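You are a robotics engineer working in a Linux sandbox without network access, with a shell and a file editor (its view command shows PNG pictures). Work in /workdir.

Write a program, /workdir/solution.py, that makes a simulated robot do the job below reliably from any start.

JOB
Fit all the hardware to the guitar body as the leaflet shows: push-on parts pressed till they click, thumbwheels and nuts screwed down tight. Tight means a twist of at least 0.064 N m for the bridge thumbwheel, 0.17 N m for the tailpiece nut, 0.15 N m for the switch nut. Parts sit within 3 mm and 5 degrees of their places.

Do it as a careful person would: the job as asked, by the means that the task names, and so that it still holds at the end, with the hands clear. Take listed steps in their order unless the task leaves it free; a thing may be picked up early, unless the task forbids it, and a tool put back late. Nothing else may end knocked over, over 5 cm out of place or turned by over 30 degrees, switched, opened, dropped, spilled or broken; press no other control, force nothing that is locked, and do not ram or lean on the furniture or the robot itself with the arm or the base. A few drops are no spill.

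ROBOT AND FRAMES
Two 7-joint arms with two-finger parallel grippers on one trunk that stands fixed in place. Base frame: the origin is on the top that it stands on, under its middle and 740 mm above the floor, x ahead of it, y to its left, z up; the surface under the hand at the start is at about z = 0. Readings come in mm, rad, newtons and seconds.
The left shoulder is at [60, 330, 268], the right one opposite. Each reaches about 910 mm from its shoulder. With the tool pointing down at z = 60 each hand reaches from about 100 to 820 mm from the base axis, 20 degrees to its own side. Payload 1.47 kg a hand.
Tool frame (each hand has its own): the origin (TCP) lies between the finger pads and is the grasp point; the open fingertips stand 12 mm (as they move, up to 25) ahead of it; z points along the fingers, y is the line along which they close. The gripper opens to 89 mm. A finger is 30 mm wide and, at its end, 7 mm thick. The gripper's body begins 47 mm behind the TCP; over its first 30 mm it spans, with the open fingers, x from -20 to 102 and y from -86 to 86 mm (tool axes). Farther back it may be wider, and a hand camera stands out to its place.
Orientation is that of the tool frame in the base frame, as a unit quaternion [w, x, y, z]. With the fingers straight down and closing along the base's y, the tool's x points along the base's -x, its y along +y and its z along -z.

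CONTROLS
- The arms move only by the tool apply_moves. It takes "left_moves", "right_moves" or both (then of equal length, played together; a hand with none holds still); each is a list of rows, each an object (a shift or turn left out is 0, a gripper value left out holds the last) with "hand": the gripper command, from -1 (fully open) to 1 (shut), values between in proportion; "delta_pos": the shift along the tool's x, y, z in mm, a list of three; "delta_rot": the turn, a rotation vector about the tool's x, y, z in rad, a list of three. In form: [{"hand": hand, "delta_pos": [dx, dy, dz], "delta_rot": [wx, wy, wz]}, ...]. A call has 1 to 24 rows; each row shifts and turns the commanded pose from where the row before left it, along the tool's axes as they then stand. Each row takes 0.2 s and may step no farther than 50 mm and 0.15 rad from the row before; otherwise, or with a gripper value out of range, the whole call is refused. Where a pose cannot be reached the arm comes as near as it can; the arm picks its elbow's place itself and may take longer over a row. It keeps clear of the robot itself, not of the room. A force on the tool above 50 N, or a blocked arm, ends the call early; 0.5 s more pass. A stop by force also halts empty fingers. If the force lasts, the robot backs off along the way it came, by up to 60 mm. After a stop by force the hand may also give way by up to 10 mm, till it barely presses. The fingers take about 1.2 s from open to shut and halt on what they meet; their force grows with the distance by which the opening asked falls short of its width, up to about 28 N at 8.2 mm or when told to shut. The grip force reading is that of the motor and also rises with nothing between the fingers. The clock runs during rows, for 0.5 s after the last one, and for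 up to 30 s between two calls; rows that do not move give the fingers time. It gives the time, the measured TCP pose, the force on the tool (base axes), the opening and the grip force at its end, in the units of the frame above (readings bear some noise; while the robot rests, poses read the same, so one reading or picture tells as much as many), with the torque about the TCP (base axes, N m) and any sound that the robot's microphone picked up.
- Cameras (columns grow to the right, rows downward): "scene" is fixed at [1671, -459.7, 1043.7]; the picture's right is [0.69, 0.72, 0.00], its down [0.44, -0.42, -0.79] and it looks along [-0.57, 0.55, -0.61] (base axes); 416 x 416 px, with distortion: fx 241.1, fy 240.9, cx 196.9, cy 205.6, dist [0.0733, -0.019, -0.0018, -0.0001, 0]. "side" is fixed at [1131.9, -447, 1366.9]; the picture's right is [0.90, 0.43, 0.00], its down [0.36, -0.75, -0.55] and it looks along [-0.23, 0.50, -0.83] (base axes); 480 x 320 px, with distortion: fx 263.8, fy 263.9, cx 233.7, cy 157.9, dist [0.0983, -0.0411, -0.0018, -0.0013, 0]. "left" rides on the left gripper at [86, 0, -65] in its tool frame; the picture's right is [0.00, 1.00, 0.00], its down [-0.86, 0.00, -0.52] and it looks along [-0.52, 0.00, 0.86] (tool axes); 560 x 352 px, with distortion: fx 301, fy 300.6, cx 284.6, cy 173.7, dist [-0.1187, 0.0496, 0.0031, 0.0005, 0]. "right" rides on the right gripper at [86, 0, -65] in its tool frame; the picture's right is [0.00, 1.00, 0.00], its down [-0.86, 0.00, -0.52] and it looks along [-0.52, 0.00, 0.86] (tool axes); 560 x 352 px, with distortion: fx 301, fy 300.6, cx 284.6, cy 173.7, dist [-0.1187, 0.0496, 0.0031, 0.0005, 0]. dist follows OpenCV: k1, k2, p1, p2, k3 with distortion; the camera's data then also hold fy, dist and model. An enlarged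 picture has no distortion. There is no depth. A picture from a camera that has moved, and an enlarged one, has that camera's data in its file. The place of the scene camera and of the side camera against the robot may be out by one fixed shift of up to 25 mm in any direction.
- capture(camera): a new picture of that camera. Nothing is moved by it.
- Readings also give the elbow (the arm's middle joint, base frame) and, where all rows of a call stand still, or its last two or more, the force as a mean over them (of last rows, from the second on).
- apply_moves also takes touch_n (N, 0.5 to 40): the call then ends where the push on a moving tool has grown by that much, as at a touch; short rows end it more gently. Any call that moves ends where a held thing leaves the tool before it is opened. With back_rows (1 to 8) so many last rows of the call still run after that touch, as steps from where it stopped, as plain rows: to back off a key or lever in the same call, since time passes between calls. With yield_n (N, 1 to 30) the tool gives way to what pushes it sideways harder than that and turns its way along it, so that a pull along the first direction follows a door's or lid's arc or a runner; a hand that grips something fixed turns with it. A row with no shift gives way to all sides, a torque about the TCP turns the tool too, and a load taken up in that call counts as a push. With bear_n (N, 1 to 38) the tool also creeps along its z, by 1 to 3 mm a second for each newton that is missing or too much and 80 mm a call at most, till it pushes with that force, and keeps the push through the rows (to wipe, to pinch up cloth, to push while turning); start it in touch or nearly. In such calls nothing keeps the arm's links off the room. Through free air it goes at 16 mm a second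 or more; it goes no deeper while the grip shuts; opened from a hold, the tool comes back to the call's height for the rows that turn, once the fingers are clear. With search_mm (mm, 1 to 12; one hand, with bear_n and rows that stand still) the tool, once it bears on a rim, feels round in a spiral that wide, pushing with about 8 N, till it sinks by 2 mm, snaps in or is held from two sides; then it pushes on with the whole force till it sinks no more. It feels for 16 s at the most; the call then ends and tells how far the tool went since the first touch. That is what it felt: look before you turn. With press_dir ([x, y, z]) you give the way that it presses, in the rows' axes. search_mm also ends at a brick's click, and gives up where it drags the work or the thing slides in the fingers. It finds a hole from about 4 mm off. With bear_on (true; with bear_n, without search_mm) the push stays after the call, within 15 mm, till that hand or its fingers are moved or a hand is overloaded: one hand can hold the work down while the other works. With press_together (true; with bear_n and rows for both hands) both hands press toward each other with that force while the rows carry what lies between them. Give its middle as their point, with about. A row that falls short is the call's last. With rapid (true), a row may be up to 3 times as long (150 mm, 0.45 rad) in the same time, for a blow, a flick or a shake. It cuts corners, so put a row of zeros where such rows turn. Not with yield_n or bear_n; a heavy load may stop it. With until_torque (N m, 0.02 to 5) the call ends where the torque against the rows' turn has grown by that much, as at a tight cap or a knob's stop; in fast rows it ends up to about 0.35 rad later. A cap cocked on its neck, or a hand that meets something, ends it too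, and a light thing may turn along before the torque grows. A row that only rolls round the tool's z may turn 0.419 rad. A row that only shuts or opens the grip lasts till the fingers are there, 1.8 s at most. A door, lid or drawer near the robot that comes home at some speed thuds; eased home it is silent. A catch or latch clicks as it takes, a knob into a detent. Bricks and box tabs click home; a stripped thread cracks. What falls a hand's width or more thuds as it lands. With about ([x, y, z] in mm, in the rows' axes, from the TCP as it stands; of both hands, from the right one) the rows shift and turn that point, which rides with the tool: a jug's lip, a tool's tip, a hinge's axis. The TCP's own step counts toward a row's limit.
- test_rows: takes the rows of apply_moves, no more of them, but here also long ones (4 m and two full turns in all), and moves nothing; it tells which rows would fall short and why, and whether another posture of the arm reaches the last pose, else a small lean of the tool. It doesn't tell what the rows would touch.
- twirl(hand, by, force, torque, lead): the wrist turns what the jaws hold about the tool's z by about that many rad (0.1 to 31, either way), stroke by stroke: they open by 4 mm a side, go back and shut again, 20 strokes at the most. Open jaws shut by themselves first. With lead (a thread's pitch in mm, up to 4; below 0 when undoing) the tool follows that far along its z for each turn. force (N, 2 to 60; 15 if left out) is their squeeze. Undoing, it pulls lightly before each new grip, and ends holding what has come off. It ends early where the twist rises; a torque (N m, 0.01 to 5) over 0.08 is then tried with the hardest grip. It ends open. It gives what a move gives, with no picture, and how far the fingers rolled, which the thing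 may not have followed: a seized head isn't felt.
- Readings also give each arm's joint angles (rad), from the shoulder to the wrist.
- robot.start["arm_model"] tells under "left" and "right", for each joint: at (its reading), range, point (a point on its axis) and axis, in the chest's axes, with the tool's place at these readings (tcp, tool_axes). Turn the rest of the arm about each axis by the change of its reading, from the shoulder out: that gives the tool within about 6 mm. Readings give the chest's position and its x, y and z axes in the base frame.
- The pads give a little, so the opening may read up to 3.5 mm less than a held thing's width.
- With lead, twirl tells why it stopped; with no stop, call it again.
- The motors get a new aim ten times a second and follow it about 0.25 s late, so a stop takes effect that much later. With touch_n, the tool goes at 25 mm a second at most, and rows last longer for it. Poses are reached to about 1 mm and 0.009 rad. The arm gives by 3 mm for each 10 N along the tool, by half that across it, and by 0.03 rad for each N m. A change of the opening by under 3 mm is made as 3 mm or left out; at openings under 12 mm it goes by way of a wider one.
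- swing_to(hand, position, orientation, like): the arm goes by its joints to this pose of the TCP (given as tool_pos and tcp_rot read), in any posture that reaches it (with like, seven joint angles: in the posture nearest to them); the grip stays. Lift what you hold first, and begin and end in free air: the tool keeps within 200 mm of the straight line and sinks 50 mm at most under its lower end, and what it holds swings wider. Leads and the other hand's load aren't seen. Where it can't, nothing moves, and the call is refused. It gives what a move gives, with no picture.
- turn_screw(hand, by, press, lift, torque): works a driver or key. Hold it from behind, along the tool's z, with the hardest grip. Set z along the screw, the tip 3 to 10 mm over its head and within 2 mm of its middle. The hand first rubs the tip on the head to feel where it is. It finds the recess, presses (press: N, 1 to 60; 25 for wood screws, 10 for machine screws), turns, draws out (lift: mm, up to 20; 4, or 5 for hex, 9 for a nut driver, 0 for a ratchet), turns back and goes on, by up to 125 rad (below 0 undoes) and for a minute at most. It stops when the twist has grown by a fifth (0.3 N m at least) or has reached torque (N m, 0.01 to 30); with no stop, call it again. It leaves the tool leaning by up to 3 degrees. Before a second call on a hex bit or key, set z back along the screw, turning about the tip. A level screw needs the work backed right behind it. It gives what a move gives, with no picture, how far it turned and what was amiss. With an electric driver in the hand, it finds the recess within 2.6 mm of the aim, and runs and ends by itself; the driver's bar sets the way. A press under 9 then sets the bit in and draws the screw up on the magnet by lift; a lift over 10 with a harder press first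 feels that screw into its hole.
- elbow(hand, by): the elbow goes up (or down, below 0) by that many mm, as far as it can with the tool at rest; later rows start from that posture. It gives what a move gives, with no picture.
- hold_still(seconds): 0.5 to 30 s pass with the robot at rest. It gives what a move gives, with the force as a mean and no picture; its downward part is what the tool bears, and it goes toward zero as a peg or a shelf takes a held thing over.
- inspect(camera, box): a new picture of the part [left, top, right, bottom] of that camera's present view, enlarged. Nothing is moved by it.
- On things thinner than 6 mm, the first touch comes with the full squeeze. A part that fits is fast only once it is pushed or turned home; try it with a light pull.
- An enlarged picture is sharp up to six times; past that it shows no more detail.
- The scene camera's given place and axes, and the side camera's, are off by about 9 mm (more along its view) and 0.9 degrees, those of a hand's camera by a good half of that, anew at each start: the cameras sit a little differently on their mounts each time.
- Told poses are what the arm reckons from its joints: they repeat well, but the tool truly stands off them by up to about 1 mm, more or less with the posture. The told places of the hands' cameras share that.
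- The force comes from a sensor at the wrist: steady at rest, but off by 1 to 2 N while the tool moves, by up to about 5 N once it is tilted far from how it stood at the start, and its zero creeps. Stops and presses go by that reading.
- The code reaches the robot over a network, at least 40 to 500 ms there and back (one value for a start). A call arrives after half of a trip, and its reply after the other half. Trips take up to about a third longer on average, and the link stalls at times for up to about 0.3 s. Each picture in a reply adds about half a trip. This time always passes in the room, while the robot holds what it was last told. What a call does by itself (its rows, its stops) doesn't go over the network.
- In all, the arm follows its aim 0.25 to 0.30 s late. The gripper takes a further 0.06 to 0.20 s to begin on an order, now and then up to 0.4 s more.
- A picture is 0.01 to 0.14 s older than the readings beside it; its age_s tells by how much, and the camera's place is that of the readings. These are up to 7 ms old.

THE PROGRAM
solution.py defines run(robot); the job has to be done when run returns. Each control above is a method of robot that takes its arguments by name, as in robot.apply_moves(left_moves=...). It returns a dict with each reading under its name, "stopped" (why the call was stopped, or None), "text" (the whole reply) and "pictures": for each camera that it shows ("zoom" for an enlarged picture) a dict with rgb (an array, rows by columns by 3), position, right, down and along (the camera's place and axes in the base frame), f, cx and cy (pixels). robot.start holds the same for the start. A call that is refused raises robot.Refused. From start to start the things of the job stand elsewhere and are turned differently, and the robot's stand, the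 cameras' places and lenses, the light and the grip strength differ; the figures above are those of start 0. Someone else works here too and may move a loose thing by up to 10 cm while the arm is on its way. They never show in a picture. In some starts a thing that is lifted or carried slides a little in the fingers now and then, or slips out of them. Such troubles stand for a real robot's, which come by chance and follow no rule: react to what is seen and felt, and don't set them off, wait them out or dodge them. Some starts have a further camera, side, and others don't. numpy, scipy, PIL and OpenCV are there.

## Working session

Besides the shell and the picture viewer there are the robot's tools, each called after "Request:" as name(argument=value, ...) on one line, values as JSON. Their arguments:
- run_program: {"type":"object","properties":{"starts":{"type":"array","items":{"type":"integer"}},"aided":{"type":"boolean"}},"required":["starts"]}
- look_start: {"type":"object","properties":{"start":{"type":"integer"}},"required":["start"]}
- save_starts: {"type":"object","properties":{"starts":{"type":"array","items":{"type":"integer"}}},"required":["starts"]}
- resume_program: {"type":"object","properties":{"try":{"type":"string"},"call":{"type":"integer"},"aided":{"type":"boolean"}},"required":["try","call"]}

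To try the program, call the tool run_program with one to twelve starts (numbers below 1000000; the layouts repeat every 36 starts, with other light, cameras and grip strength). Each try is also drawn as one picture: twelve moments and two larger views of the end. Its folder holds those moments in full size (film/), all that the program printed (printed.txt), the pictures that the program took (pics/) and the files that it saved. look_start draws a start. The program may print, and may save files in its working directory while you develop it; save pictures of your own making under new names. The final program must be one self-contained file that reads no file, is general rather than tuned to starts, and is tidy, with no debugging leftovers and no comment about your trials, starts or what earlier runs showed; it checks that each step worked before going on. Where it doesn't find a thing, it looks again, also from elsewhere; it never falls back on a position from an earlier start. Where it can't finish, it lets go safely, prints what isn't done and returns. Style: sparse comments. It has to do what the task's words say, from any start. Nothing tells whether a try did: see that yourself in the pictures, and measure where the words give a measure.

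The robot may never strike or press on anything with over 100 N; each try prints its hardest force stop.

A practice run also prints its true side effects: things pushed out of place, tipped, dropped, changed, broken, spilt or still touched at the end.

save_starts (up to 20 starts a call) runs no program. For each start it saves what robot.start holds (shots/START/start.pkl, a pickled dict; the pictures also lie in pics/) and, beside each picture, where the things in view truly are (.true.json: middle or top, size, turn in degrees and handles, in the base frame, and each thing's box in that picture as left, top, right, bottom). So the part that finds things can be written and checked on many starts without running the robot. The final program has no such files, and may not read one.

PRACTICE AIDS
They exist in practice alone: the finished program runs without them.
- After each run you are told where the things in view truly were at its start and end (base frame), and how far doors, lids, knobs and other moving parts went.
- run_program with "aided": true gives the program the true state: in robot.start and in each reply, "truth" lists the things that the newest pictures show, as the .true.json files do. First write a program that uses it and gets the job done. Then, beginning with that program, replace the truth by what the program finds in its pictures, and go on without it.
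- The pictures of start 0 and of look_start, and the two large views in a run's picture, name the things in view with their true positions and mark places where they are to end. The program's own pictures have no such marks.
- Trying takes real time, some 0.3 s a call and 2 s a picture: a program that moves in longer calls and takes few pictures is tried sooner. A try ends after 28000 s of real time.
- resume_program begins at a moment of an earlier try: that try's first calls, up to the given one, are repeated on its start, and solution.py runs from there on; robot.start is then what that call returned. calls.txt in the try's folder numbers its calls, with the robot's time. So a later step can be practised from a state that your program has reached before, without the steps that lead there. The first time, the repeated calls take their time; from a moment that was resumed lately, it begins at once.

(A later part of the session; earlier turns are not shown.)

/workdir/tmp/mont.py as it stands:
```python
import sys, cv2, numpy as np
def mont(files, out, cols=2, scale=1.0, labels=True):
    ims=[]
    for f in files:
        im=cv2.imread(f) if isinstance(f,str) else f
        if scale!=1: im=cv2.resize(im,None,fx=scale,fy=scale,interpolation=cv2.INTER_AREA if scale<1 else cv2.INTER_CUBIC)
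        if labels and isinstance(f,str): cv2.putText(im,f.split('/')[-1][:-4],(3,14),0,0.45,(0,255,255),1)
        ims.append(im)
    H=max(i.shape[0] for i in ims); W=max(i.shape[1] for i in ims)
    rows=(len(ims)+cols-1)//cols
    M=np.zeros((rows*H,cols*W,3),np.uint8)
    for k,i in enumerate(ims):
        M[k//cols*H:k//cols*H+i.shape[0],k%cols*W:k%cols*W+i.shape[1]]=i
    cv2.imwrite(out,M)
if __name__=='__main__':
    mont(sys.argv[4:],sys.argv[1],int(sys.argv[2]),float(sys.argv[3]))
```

View /workdir/tmp/a.png

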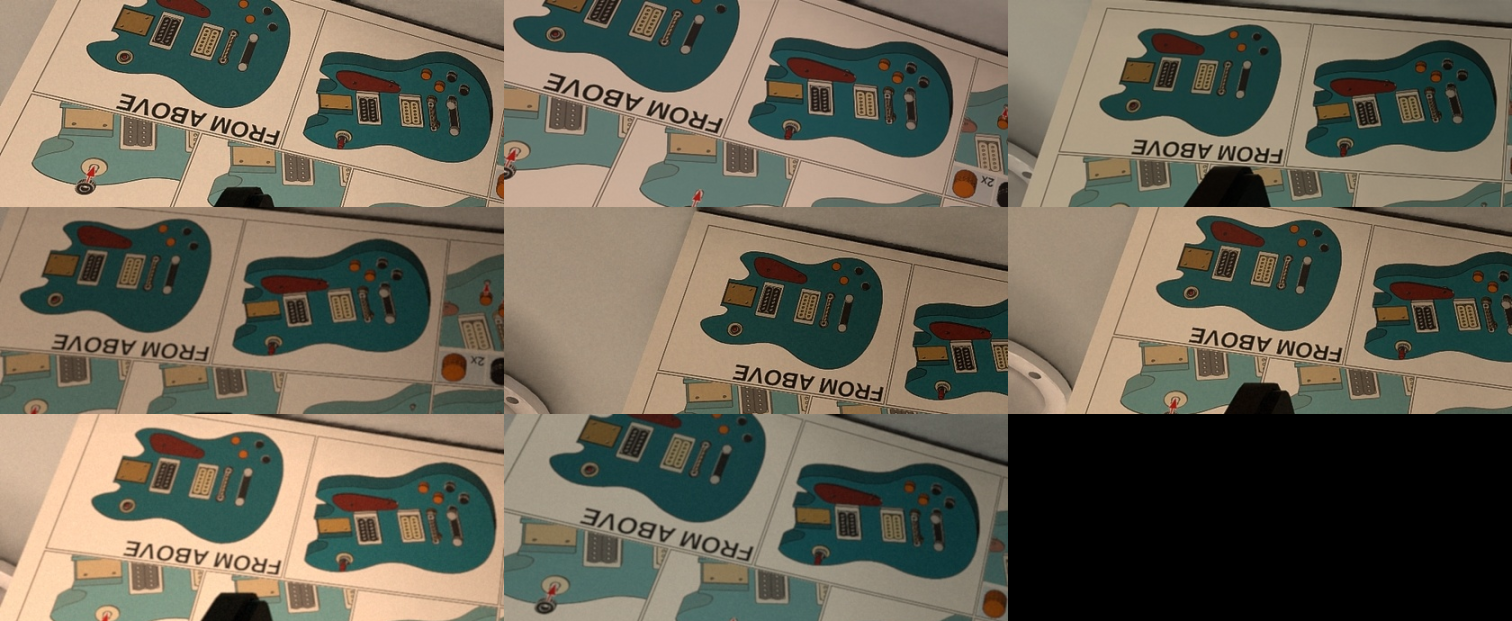

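```bash
cd /workdir && ls && cat mk.sh && cat src/10_vision.py
```

```text
__pycache__
dev
mk.sh
pics
runs
shots
show.py
solution.py
src
start0
tmp
#!/bin/bash
# mk.sh [dev files]: solution.py = src + dev files
cd /workdir; cat src/*.py "$@" > solution.py; python3 -m py_compile solution.py
import math

import cv2
import numpy as np
from scipy import ndimage
from scipy.interpolate import CubicSpline
from scipy.optimize import least_squares
from scipy.spatial import ConvexHull
from scipy.spatial.transform import Rotation

X, Y, Z = np.eye(3)


# ---------------------------------------------------------------- geometry

def turn(vector):
    return cv2.Rodrigues(np.asarray(vector, float))[0]


def turn_vector(R):
    return Rotation.from_matrix(R).as_rotvec()


def unit(v):
    v = np.asarray(v, float)
    return v / np.maximum(np.linalg.norm(v, axis=-1, keepdims=True), 1e-9)


def wrap(angle, period=2 * math.pi):
    return (angle + period / 2) % period - period / 2


def heading(v):
    return math.atan2(v[1], v[0])


def distance(a, b):
    return float(np.linalg.norm(np.subtract(a, b)))


class Pose:
    def __init__(self, p=(0, 0, 0), R=np.eye(3)):
        self.p, self.R = np.array(p, float), np.array(R, float)

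    def __call__(self, points):
        return np.asarray(points, float) @ self.R.T + self.p

    def __matmul__(self, other):
        return Pose(self(other.p), self.R @ other.R)

    def inverse(self):
        return Pose(-self.p @ self.R, self.R.T)

    def shifted(self, by):
        return Pose(self.p + by, self.R)

    def nudged(self, x):
        """Shifted by x[:3] mm and turned by x[3:] hundredths of a radian."""
        return Pose(self.p + x[:3], turn(np.asarray(x[3:6]) / 100) @ self.R)


def flat(x, y, z=0., yaw=0.):
    return Pose([x, y, z], turn(yaw * Z))


def circle(r, at=(0, 0), n=28):
    a = np.arange(n) * 2 * math.pi / n
    return np.c_[np.cos(a), np.sin(a)] * r + at


def oblong(w, h, r=0., at=(0, 0)):
    corners = np.array([[1, 1], [-1, 1], [-1, -1], [1, -1]]) * [w / 2 - r, h / 2 - r]
    if not r:
        return corners + at
    a = np.linspace(0, math.pi / 2, 6) + np.arange(4)[:, None] * math.pi / 2
    points = (corners[:, None] + r * np.stack([np.cos(a), np.sin(a)], -1)).reshape(-1, 2)
    return points[np.linalg.norm(points - np.roll(points, 1, 0), axis=1) > 1e-6] + at


def curve(knots, n, closed=True):
    knots = np.reshape(knots, (-1, 2)).astype(float)
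    if closed:
        knots = np.r_[knots, knots[:1]]
    s = np.r_[0, np.cumsum(np.linalg.norm(np.diff(knots, axis=0), axis=1))]
    spline = CubicSpline(s, knots, bc_type='periodic' if closed else 'natural')
    return spline(np.linspace(0, s[-1], n, endpoint=not closed))


def raised(outline, z):
    return np.c_[outline, np.full(len(outline), float(z))]


def prism(outline, low, high):
    return np.r_[raised(outline, low), raised(outline, high)]


def lathe(*profile, at=(0, 0)):
    return np.concatenate([raised(circle(r, at), z) for r, z in profile])


def hidden(points, eye, planes, margin=-0.05):
    """Whether the convex body with these planes stands between the points and the eye."""
    start = points @ planes[:, :3].T + planes[:, 3] - margin
    slope = (eye - points) @ planes[:, :3].T
    t = -start / np.where(np.abs(slope) < 1e-9, 1e-9, slope)
    return np.where(slope < 0, t, 0).max(1).clip(0) < np.where(slope >= 0, t, 1).min(1).clip(None, 1)


class Shape:
    """The edges of convex solids and of lines drawn on faces, as points with tangents."""

    def __init__(self, solids=(), loops=(), rims=(), step=1.5):
        self.solids = [np.asarray(s, float) for s in solids]
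        self.planes, edges = [], []
        for points in self.solids:
            hull = ConvexHull(points)
            normal = hull.equations[:, :3]
            self.planes.append(np.unique(hull.equations.round(6), axis=0))
            for i, corners in enumerate(hull.simplices):
                for k, j in enumerate(hull.neighbors[i]):
                    bend = normal[i] @ normal[j]
                    if j > i and bend < 0.9999:
                        edges.append((*points[np.delete(corners, k)], normal[i], normal[j], bend < 0.87))
        for loop in loops:
            normal = unit(np.cross(loop - loop[0], np.roll(loop, -1, 0) - loop[0]).sum(0))
            edges += [(a, b, normal, normal, True) for a, b in zip(loop, np.roll(loop, -1, 0))]
        for rim in rims:
            edges += [(a, b, Z, unit(np.cross(b - a, Z)), False) for a, b in zip(rim, rim[1:])]
        rows = []
        for a, b, n1, n2, sharp in edges:
            length = distance(a, b)
            n = max(1, round(length / step))
            for s in (np.arange(n) + 0.5) / n:
                rows.append(np.r_[a + s * (b - a), (b - a) / length, n1, n2, sharp, min(1, length / step)])
        rows = np.array(rows)
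        self.P, self.T, self.N1, self.N2 = np.split(rows[:, :12], 4, axis=1)
        self.sharp, self.weight = rows[:, 12] > 0, rows[:, 13]

    def visible(self, eye):
        f1, f2 = (((eye - self.P) * n).sum(1) > 0 for n in (self.N1, self.N2))
        index = np.flatnonzero(np.where(self.sharp, f1 | f2, f1 ^ f2))
        for planes in self.planes:
            index = index[~hidden(self.P[index], eye, planes)]
        return index


# ---------------------------------------------------------------- pictures

class View:
    """A picture; `mount` is the camera's true pose in the frame that the robot tells for it."""

    def __init__(self, picture, mount=Pose(), covers=()):
        u, _, vt = np.linalg.svd(np.array([picture[k] for k in ('right', 'down', 'along')], float).T)
        self.told = Pose(picture['position'], u @ vt)
        self.camera = self.told @ mount
        self.rgb = cv2.GaussianBlur(picture['rgb'].astype(np.float32), (0, 0), 0.8)
        self.f = np.array([picture['f'], picture.get('fy', picture['f'])])
        self.c = np.array([picture['cx'], picture['cy']])
        self.k = np.array(picture.get('dist', np.zeros(5)), float)
        self.size = np.array(self.rgb.shape[1::-1])
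        self.covers = list(covers)

    def project(self, points, camera=None):
        camera = camera or self.camera
        d = (np.asarray(points, float) - camera.p) @ camera.R
        xy = d[..., :2] / np.maximum(d[..., 2:], 1.)
        if self.k.any():
            x, y = np.moveaxis(xy.clip(-2, 2), -1, 0)
            k1, k2, p1, p2, k3 = self.k
            r2 = x * x + y * y
            g = 1 + r2 * (k1 + r2 * (k2 + r2 * k3))
            xy = np.stack([x * g + 2 * p1 * x * y + p2 * (r2 + 2 * x * x),
                           y * g + p1 * (r2 + 2 * y * y) + 2 * p2 * x * y], -1)
        return xy * self.f + self.c

    def on_level(self, uv, z):
        uv = np.asarray(uv, float)
        K = np.array([[self.f[0], 0, self.c[0]], [0, self.f[1], self.c[1]], [0, 0, 1]])
        xy = cv2.undistortPoints(uv.reshape(-1, 1, 2), K, self.k).reshape(uv.shape)
        ray = np.concatenate([xy, np.ones_like(xy[..., :1])], -1) @ self.camera.R.T
        return self.camera.p + ray * (z - self.camera.p[2]) / ray[..., 2:]

    def pixels(self, uv, image=None):
        image = self.rgb if image is None else image
        grid = np.asarray(uv, np.float32).reshape(len(uv), -1, 2)
        values = cv2.remap(image, grid, None, cv2.INTER_LINEAR, borderMode=cv2.BORDER_REPLICATE)
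        return values.reshape(np.shape(uv)[:-1] + image.shape[2:])

    def colours(self, points):
        return self.pixels(self.project(points))

    def shows(self, points, border=3):
        uv = self.project(points)
        ok = ((uv > border) & (uv < self.size - 1 - border)).all(-1)
        for pose, planes, margin in self.covers:
            back = pose.inverse()
            ok[ok] = ~hidden(back(points[ok]), back(self.camera.p), planes, margin)
        return ok

    def scale(self, point):
        """Pixels to the millimetre at that point."""
        return self.f[0] / max(20., (point - self.camera.p) @ self.camera.R[:, 2])


def edge_peaks(view, uv, normal, reach):
    """Offsets and strengths of the colour edges that cross each normal within `reach` pixels."""
    steps = np.arange(-reach - 2, reach + 3)
    along = normal[:, ::-1] * [1, -1]
    line = uv[:, None] + steps[:, None] * normal[:, None]
    profile = sum(view.pixels(line + s * along[:, None]) for s in (-1.5, 0, 1.5)) / 3
    g = np.linalg.norm(profile[:, 2:] - profile[:, :-2], axis=2) / np.sqrt(profile[:, 1:-1].mean(2) / 100 + 0.25)
    a, b, c = g[:, :-2], g[:, 1:-1], g[:, 2:]
    peak = (b > a) & (b >= c)
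    offset = steps[2:-2] + np.where(peak, 0.5 * (a - c) / np.minimum(a - 2 * b + c, -1e-6), 0)
    return offset, peak * b ** 2 / (b ** 2 + 64) * np.sqrt(b / (b.max(1, keepdims=True) + 1e-6))


def fit(sights, x0, spread, reaches):
    """Moves the parameters x till modelled edges lie on the pictures' edges.

    A sight is (view, shape, place), where place(x) gives the poses of the shape and of the
    camera. Returns x and, for each sight, the share of its edges that the picture bears out."""
    x, free = np.array(x0, float), np.flatnonzero(spread)
    prior = 1 / np.asarray(spread, float)[free] ** 2
    support = np.zeros(len(sights))
    for reach in reaches:
        blocks = []
        for number, (view, shape, place) in enumerate(sights):
            pose, view.camera = place(x)
            index = shape.visible(pose.inverse()(view.camera.p))
            index = index[view.shows(pose(shape.P[index]))]
            if len(index) < 5:
                continue
            P = shape.P[index]
            uv = view.project(pose(P))
            normal = unit(view.project(pose(P + 0.1 * shape.T[index])) - uv)[:, ::-1] * [1, -1]
            J = np.zeros((len(P), len(free)))
            for column, i in enumerate(free):
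                moved, camera = place(x + 0.01 * (np.arange(len(x)) == i))
                J[:, column] = ((view.project(moved(P), camera) - uv) * normal).sum(1) / 0.01
            blocks.append((J, *edge_peaks(view, uv, normal, reach), shape.weight[index], np.full(len(P), number)))
        if not blocks:
            break
        J, offset, strength, weight, owner = (np.concatenate(b) for b in zip(*blocks))
        dx = np.zeros(len(free))
        for sigma in np.geomspace(reach / 2, max(0.8, reach / 6), 6):
            w = strength * np.exp(-0.5 * ((offset - (J @ dx)[:, None]) / sigma) ** 2)
            total = w.sum(1)
            target = (w * offset).sum(1) / (total + 1e-12)
            w = weight * total / (total + 0.15) / (sigma ** 2 + 1)
            dx = np.linalg.solve(J.T @ (w[:, None] * J) + np.diag(prior),
                                 J.T @ (w * target) - prior * (x - x0)[free])
        x[free] += dx
        borne = (strength * np.exp(-0.5 * ((offset - (J @ dx)[:, None]) / 1.5) ** 2)).max(1)
        support = np.bincount(owner, weight * borne, len(sights)) / (np.bincount(owner, weight, len(sights)) + 1)
    for view, _, place in sights:
        view.camera = place(x)[1]
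    return x, support


def align(shape, views, pose, spread, reaches=(12, 6, 3)):
    """The pose near the given one that suits the views best, and the support for it."""
    sights = [(v, shape, lambda x, camera=v.camera: (pose.nudged(x), camera)) for v in views]
    x, support = fit(sights, np.zeros(6), spread, reaches)
    return pose.nudged(x), float(support.mean())
```

```bash
cd /workdir && cat src/20_hand.py && cat dev/spy.py dev/off.py dev/e4.py dev/viz.py
```

```text
# ---------------------------------------------------------------- hands

DOWN = np.diag([-1., 1., -1.])
CAMERA = Pose([86, 0, -65], np.array([[0, 1, 0], [-.8565, 0, -.5162], [-.5162, 0, .8565]]).T)
REACH = 595
CRUISE = 165


class Trouble(Exception):
    pass


def down(yaw, pitch=0.):
    """Fingers down, the camera on the side opposite to `yaw`; `pitch` raises the camera."""
    return turn(yaw * Z) @ turn(pitch * Y) @ DOWN


def tip_depth(width):
    """How far the fingertips stand ahead of the TCP at this opening."""
    return float(np.interp(width, [0, 12, 24, 35, 45, 56, 67, 78, 89],
                           [24, 24.6, 24.7, 24.2, 23.3, 21.6, 19.1, 16, 12]))


def finger(side, width):
    """The slim end and the thick stem of one finger, in the tool's frame."""
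    y, z = width / 2, tip_depth(width)
    end = [[x * (15.3 - cut), side * (y + t), z - back] for x in (1, -1) for t in (0, 7)
           for cut, back in ((3, 0), (0, 3), (0, 45))]
    stem = [[x * 16, side * (y + t), z - back] for x in (1, -1) for t, back in ((0, 7), (7, 7), (13, 14), (0, 70), (18, 70))]
    return np.array(end), np.array(stem)


class Hand:
    def __init__(self, robot, name):
        self.robot, self.name = robot, name
        self.side = 1 if name == 'left' else -1
        self.model = {k: np.array(v) for k, v in robot.start['arm_model'][name].items()}
        self.chest = Pose(robot.start['chest position'], np.array(robot.start['chest axes']).T)
        self.shoulder = self.chest(self.model['point'][0])
        self.mount = Pose()
        self.read(robot.start)
        self.lens = self.look()

    def read(self, reply):
        w, x, y, z = reply[self.name + '_tcp_rot']
        self.pose = Pose(reply[self.name + '_tool_pos'], Rotation.from_quat([x, y, z, w]).as_matrix())
        self.force = np.array(reply[self.name + '_wrist_force'])
        self.joints = np.array(reply[self.name + '_joint angles'])
        self.width = reply[self.name + '_grip_width']
        self.reply = reply
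        return reply['stopped']

    def azimuth(self, point):
        return heading(np.subtract(point, self.shoulder))

    def roll(self, pose):
        """The wrist's angle from the middle of its range, for a tool that points roughly down."""
        return wrap(heading(pose.R[:, 0] + np.cross(Z, pose.R[:, 1])) - self.azimuth(pose.p))

    def stretch(self, pose):
        """The distance from the shoulder to the wrist joint."""
        d = (pose([0, 0, -247]) - self.shoulder) @ pose.R
        return math.hypot(d[2], math.hypot(d[0], d[1]) - 76)

    def reaches(self, point):
        return self.stretch(Pose([*point[:2], 90], DOWN)) < REACH

    def eased(self, pose):
        """The pose, drawn toward the shoulder as far as a bent elbow needs."""
        while self.stretch(pose) > REACH:
            pose = pose.shifted(5 * unit(self.shoulder - pose([0, 0, -247])))
        return pose

    def posture(self, pose):
        """Joint angles that reach the pose with the elbow up, and by how many mm they miss it."""
        m = self.model

        def error(q):
            tool = Pose(m['tcp'], m['tool_axes'].T)
            for i in reversed(range(7)):
                R = turn(unit(m['axis'][i]) * (q[i] - m['at'][i]))
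                tool = Pose(m['point'][i] - R @ m['point'][i], R) @ tool
            tool = self.chest @ tool
            return np.r_[tool.p - pose.p, 200 * turn_vector(tool.R @ pose.R.T), 3 * q[2], q[4]]

        low, high = m['range'].T + [[0.1], [-0.1]]
        best = min((least_squares(error, [-self.azimuth(pose.p), 0, 0, 1.8, 0, 1.3, q], bounds=(low, high), max_nfev=40)
                    for q in (-2, 0, 2)), key=lambda s: s.cost)
        return best.x.tolist(), np.linalg.norm(best.fun[:6])

    def rows(self, rows, **options):
        return self.read(self.robot.apply_moves(**{self.name + '_moves': rows}, **options))

    def go(self, *poses, step=40., **options):
        """Straight through the poses; returns why it stopped short, if it did."""
        rows, last = [], self.pose
        for pose in poses:
            spin = turn_vector(last.R.T @ pose.R)
            n = max(1, math.ceil(distance(pose.p, last.p) / step), math.ceil(np.linalg.norm(spin) / 0.145))
            for i in range(n):
                shift = (pose.p - last.p) @ last.R @ turn(spin * i / n) / n
                rows.append({'delta_pos': shift.tolist(), 'delta_rot': (spin / n).tolist()})
            last = pose
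        for i in range(0, len(rows), 24):
            stopped = self.rows(rows[i:i + 24], **options)
            if stopped:
                return stopped

    def rise(self, by, **options):
        return self.go(self.pose.shifted(by * Z), **options)

    def travel(self, goal):
        """Up, across by the joints, and down."""
        if distance(self.pose.p[:2], goal.p[:2]) > 60 or apart(Pose(goal.p, self.pose.R), goal) > 40:
            if self.pose.p[2] < CRUISE - 5:
                self.rise(CRUISE - self.pose.p[2])
            self.swing(Pose([*goal.p[:2], max(goal.p[2], CRUISE)], goal.R))
        if apart(self.pose, goal) > 2:
            self.go(goal)
        if apart(self.pose, goal) > 5:
            raise Trouble(f'the {self.name} hand was stopped on its way')

    def swing(self, goal):
        x, y, z, w = Rotation.from_matrix(goal.R).as_quat().tolist()
        try:
            self.read(self.robot.swing_to(hand=self.name, position=goal.p.tolist(), orientation=[w, x, y, z],
                                          like=self.posture(goal)[0]))
        except self.robot.Refused:
            raise Trouble(f'the {self.name} hand finds no way to {goal.p.round()}')

    def open_to(self, width):
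        self.rows([{'hand': float(np.clip(1 - width / 44.5, -1, 1))}])

    def shut(self):
        self.rows([{'hand': 1.}])

    def covers(self):
        return [(self.pose, np.unique(ConvexHull(np.concatenate(finger(side, self.width))).equations, axis=0), 2.)
                for side in (1, -1)]

    def look(self):
        return View(self.robot.capture(camera=self.name)['pictures'][self.name], self.mount, self.covers())

    def zoom(self, points, margin=6.):
        """An enlarged picture of the points, with that many mm of room around them."""
        lens = self.lens
        lens.camera = self.pose @ CAMERA @ self.mount
        points = np.reshape(points, (-1, 3))
        uv = lens.project(points)
        low, high = uv.min(0), uv.max(0)
        half = (high - low) / 2 + margin * lens.scale(points.mean(0))
        half = np.clip((half / lens.size).max(), 1 / 12, 0.49) * lens.size
        centre = np.clip((low + high) / 2, half, lens.size - half)
        box = np.r_[centre - half, centre + half].round().astype(int).tolist()
        return View(self.robot.inspect(camera=self.name, box=box)['pictures']['zoom'], self.mount, self.covers())

    def facing(self, point, R, away):
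        """The tool's pose that has the point in the middle of the picture, that far away."""
        return self.eased(Pose(point - R @ CAMERA([0, -0.1 * away, away]), R))


def apart(a, b):
    return distance(a.p, b.p) + 100 * np.linalg.norm(turn_vector(a.R.T @ b.R))


# ---- dev logging
import pickle, re
np.set_printoptions(precision=2, suppress=True, linewidth=200)
LOG = []
TAG = ['']
class Spy:
    def __init__(s, robot, verbose=True):
        s.robot, s.start, s.Refused, s.n, s.last, s.verbose = robot, robot.start, robot.Refused, 0, robot.start, verbose
    def __getattr__(s, name):
        f = getattr(s.robot, name)
        def call(**kw):
            r = f(**kw); s.n += 1
            if name in ('capture', 'inspect'):
                h = kw['camera']; p = dict(r['pictures'][h if name == 'capture' else 'zoom'])
                p['rgb'] = cv2.imencode('.jpg', p['rgb'], [1, 95])[1]
                p.update(n=s.n, hand=h, tag=TAG[0], truth=r.get('truth'), **{k: s.last.get(h + '_' + k) for k in ('tool_pos', 'tcp_rot', 'grip_width', 'joint angles')})
                LOG.append(p)
            elif name != 'test_rows':
                s.last = r
                h = kw.get('hand') or ('left' if 'left_moves' in kw else 'right')
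                opts = {k: v for k, v in kw.items() if not k.endswith('_moves') and k not in ('like', 'orientation', 'hand')}
                extra = [l for l in r['text'].split('\n') if l.strip() and not re.match(r'(time|left_|right_|chest|left joints|right joints|stopped)', l)]
                if s.verbose: print(f"  #{s.n} t={r['time']:.0f} {name} {h[0]} {opts or ''} p={r[h+'_tool_pos']} F={r[h+'_wrist_force']} Mz={r[h+'_moment'][2]} w={r[h+'_grip_width']} g={r[h+'_grasp_force']} e={r[h+'_elbow'][2]:.0f}/{r[h+'_joint angles'][2]:.1f} {'STOP:'+re.sub(r'stopped in |[(].*?hand[)]: |; the commanded.*', '', r['stopped']).replace('the force on the tool changed by as much as was asked','touch') if r['stopped'] else ''} {extra or ''}")
            return r
        return call
def dump(): pickle.dump(LOG, open('log.pkl', 'wb'))
FIX = {'left': np.array([-2.24, 0.67, 11.92, -0.62, 0.05, -0.77]), 'right': np.array([-1.9, -0.52, 2.24, 0.95, 0.47, 0.07])}
import sys, glob, pickle, time; sys.path[:0]=['/workdir/dev','/workdir/tmp']
for f in sorted(glob.glob('/workdir/src/*.py')): exec(compile(open(f).read(),f,'exec'))
from viz import *
def load(run):
    L=pickle.load(open(glob.glob(f'/workdir/runs/{run}*/log.pkl')[0] if '_' not in run else f'/workdir/runs/{run}/log.pkl','rb'))
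    for p in L:
        p['rgb']=cv2.imdecode(p['rgb'],1)
        w,x,y,z=p['tcp_rot']; p['tool']=Pose(p['tool_pos'],Rotation.from_quat([x,y,z,w]).as_matrix())
    return L
def covers(p):
    return [(p['tool'], np.unique(ConvexHull(np.concatenate(finger(side, p['grip_width']))).equations, axis=0), 2.) for side in (1,-1)]
def view(p,mount=Pose()): return View(p,mount,covers(p))
SURVEY=['016_start14']+[f'017_start{s}' for s in (4,9,13,22,27,65,108)]
def run(robot):
    robot = Spy(robot, False)
    L, R = Hand(robot, 'left'), Hand(robot, 'right')
    def park(h): h.swing(Pose([380, 430*h.side, 260], down(math.pi + .3*h.side)))
    park(L); park(R)
    C = np.array([525, -20, 42.])
    for h in (R, L):
        TAG[0] = 'cal'
        for dy, pitch, away in ((0, .45, 340), (-1.2, 0, 270), (-2.4, 0, 300), (2.4, .15, 280), (1.2, .3, 240)):
            h.travel(h.facing(C, down(h.azimuth(C) + math.pi + dy, pitch), away)); h.look()
        TAG[0] = 'finger'
        h.travel(Pose([560, 0, 220], down(math.pi + h.azimuth(C), .3)))
        for w in (89, 45, 20):
            h.open_to(w); h.zoom(h.pose([[x, y*(w/2+7), tip_depth(w)] for x in (15, -15) for y in (1, -1)]), 6)
        h.open_to(89)
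        if h is R:
            TAG[0] = 'leaf'
            h.travel(Pose([430, -20, 250], down(-2.9, -.15)))
            h.zoom([[270, -40, 40], [250, 190, 40], [230, -40, 100], [230, 190, 110]], 10)
        P = np.array([500, 360 * h.side, 10.])
        for a in (-100, 100):
            TAG[0] = f'tile{a}'
            Q = P + a*X
            h.travel(h.facing(Q, down(math.pi, .45), 400))
            for y in (-140, 0, 140):
                h.zoom([Q + [i, y + j, 0] for i in (-110, 110) for j in (-90, 90)], 3)
        park(h)
    dump()
import sys, pickle, cv2, numpy as np, math
sys.path[:0]=['/workdir/tmp','/workdir/dev']
from mont import mont
np.set_printoptions(precision=2,suppress=True,linewidth=200)
def draw(view,shape,pose,im=None,up=1,col=(0,255,0),gamma=1):
    if im is None:
        im=(255*(view.rgb[:,:,::-1]/255).clip(0,1)**gamma).astype(np.uint8)
        im=cv2.resize(im,None,fx=up,fy=up,interpolation=cv2.INTER_CUBIC) if up!=1 else im.copy()
    idx=shape.visible(pose.inverse()(view.camera.p)); P=pose(shape.P[idx]); P=P[view.shows(P)]
    for u in view.project(P):
        u=(u+.5)*up-.5
        x,y=int(round(u[0])),int(round(u[1])); im[max(y,0):y+1,max(x,0):x+1]=col
        if up>1: im[max(y,0):y+2,max(x,0):x+2]=col
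    return im
```

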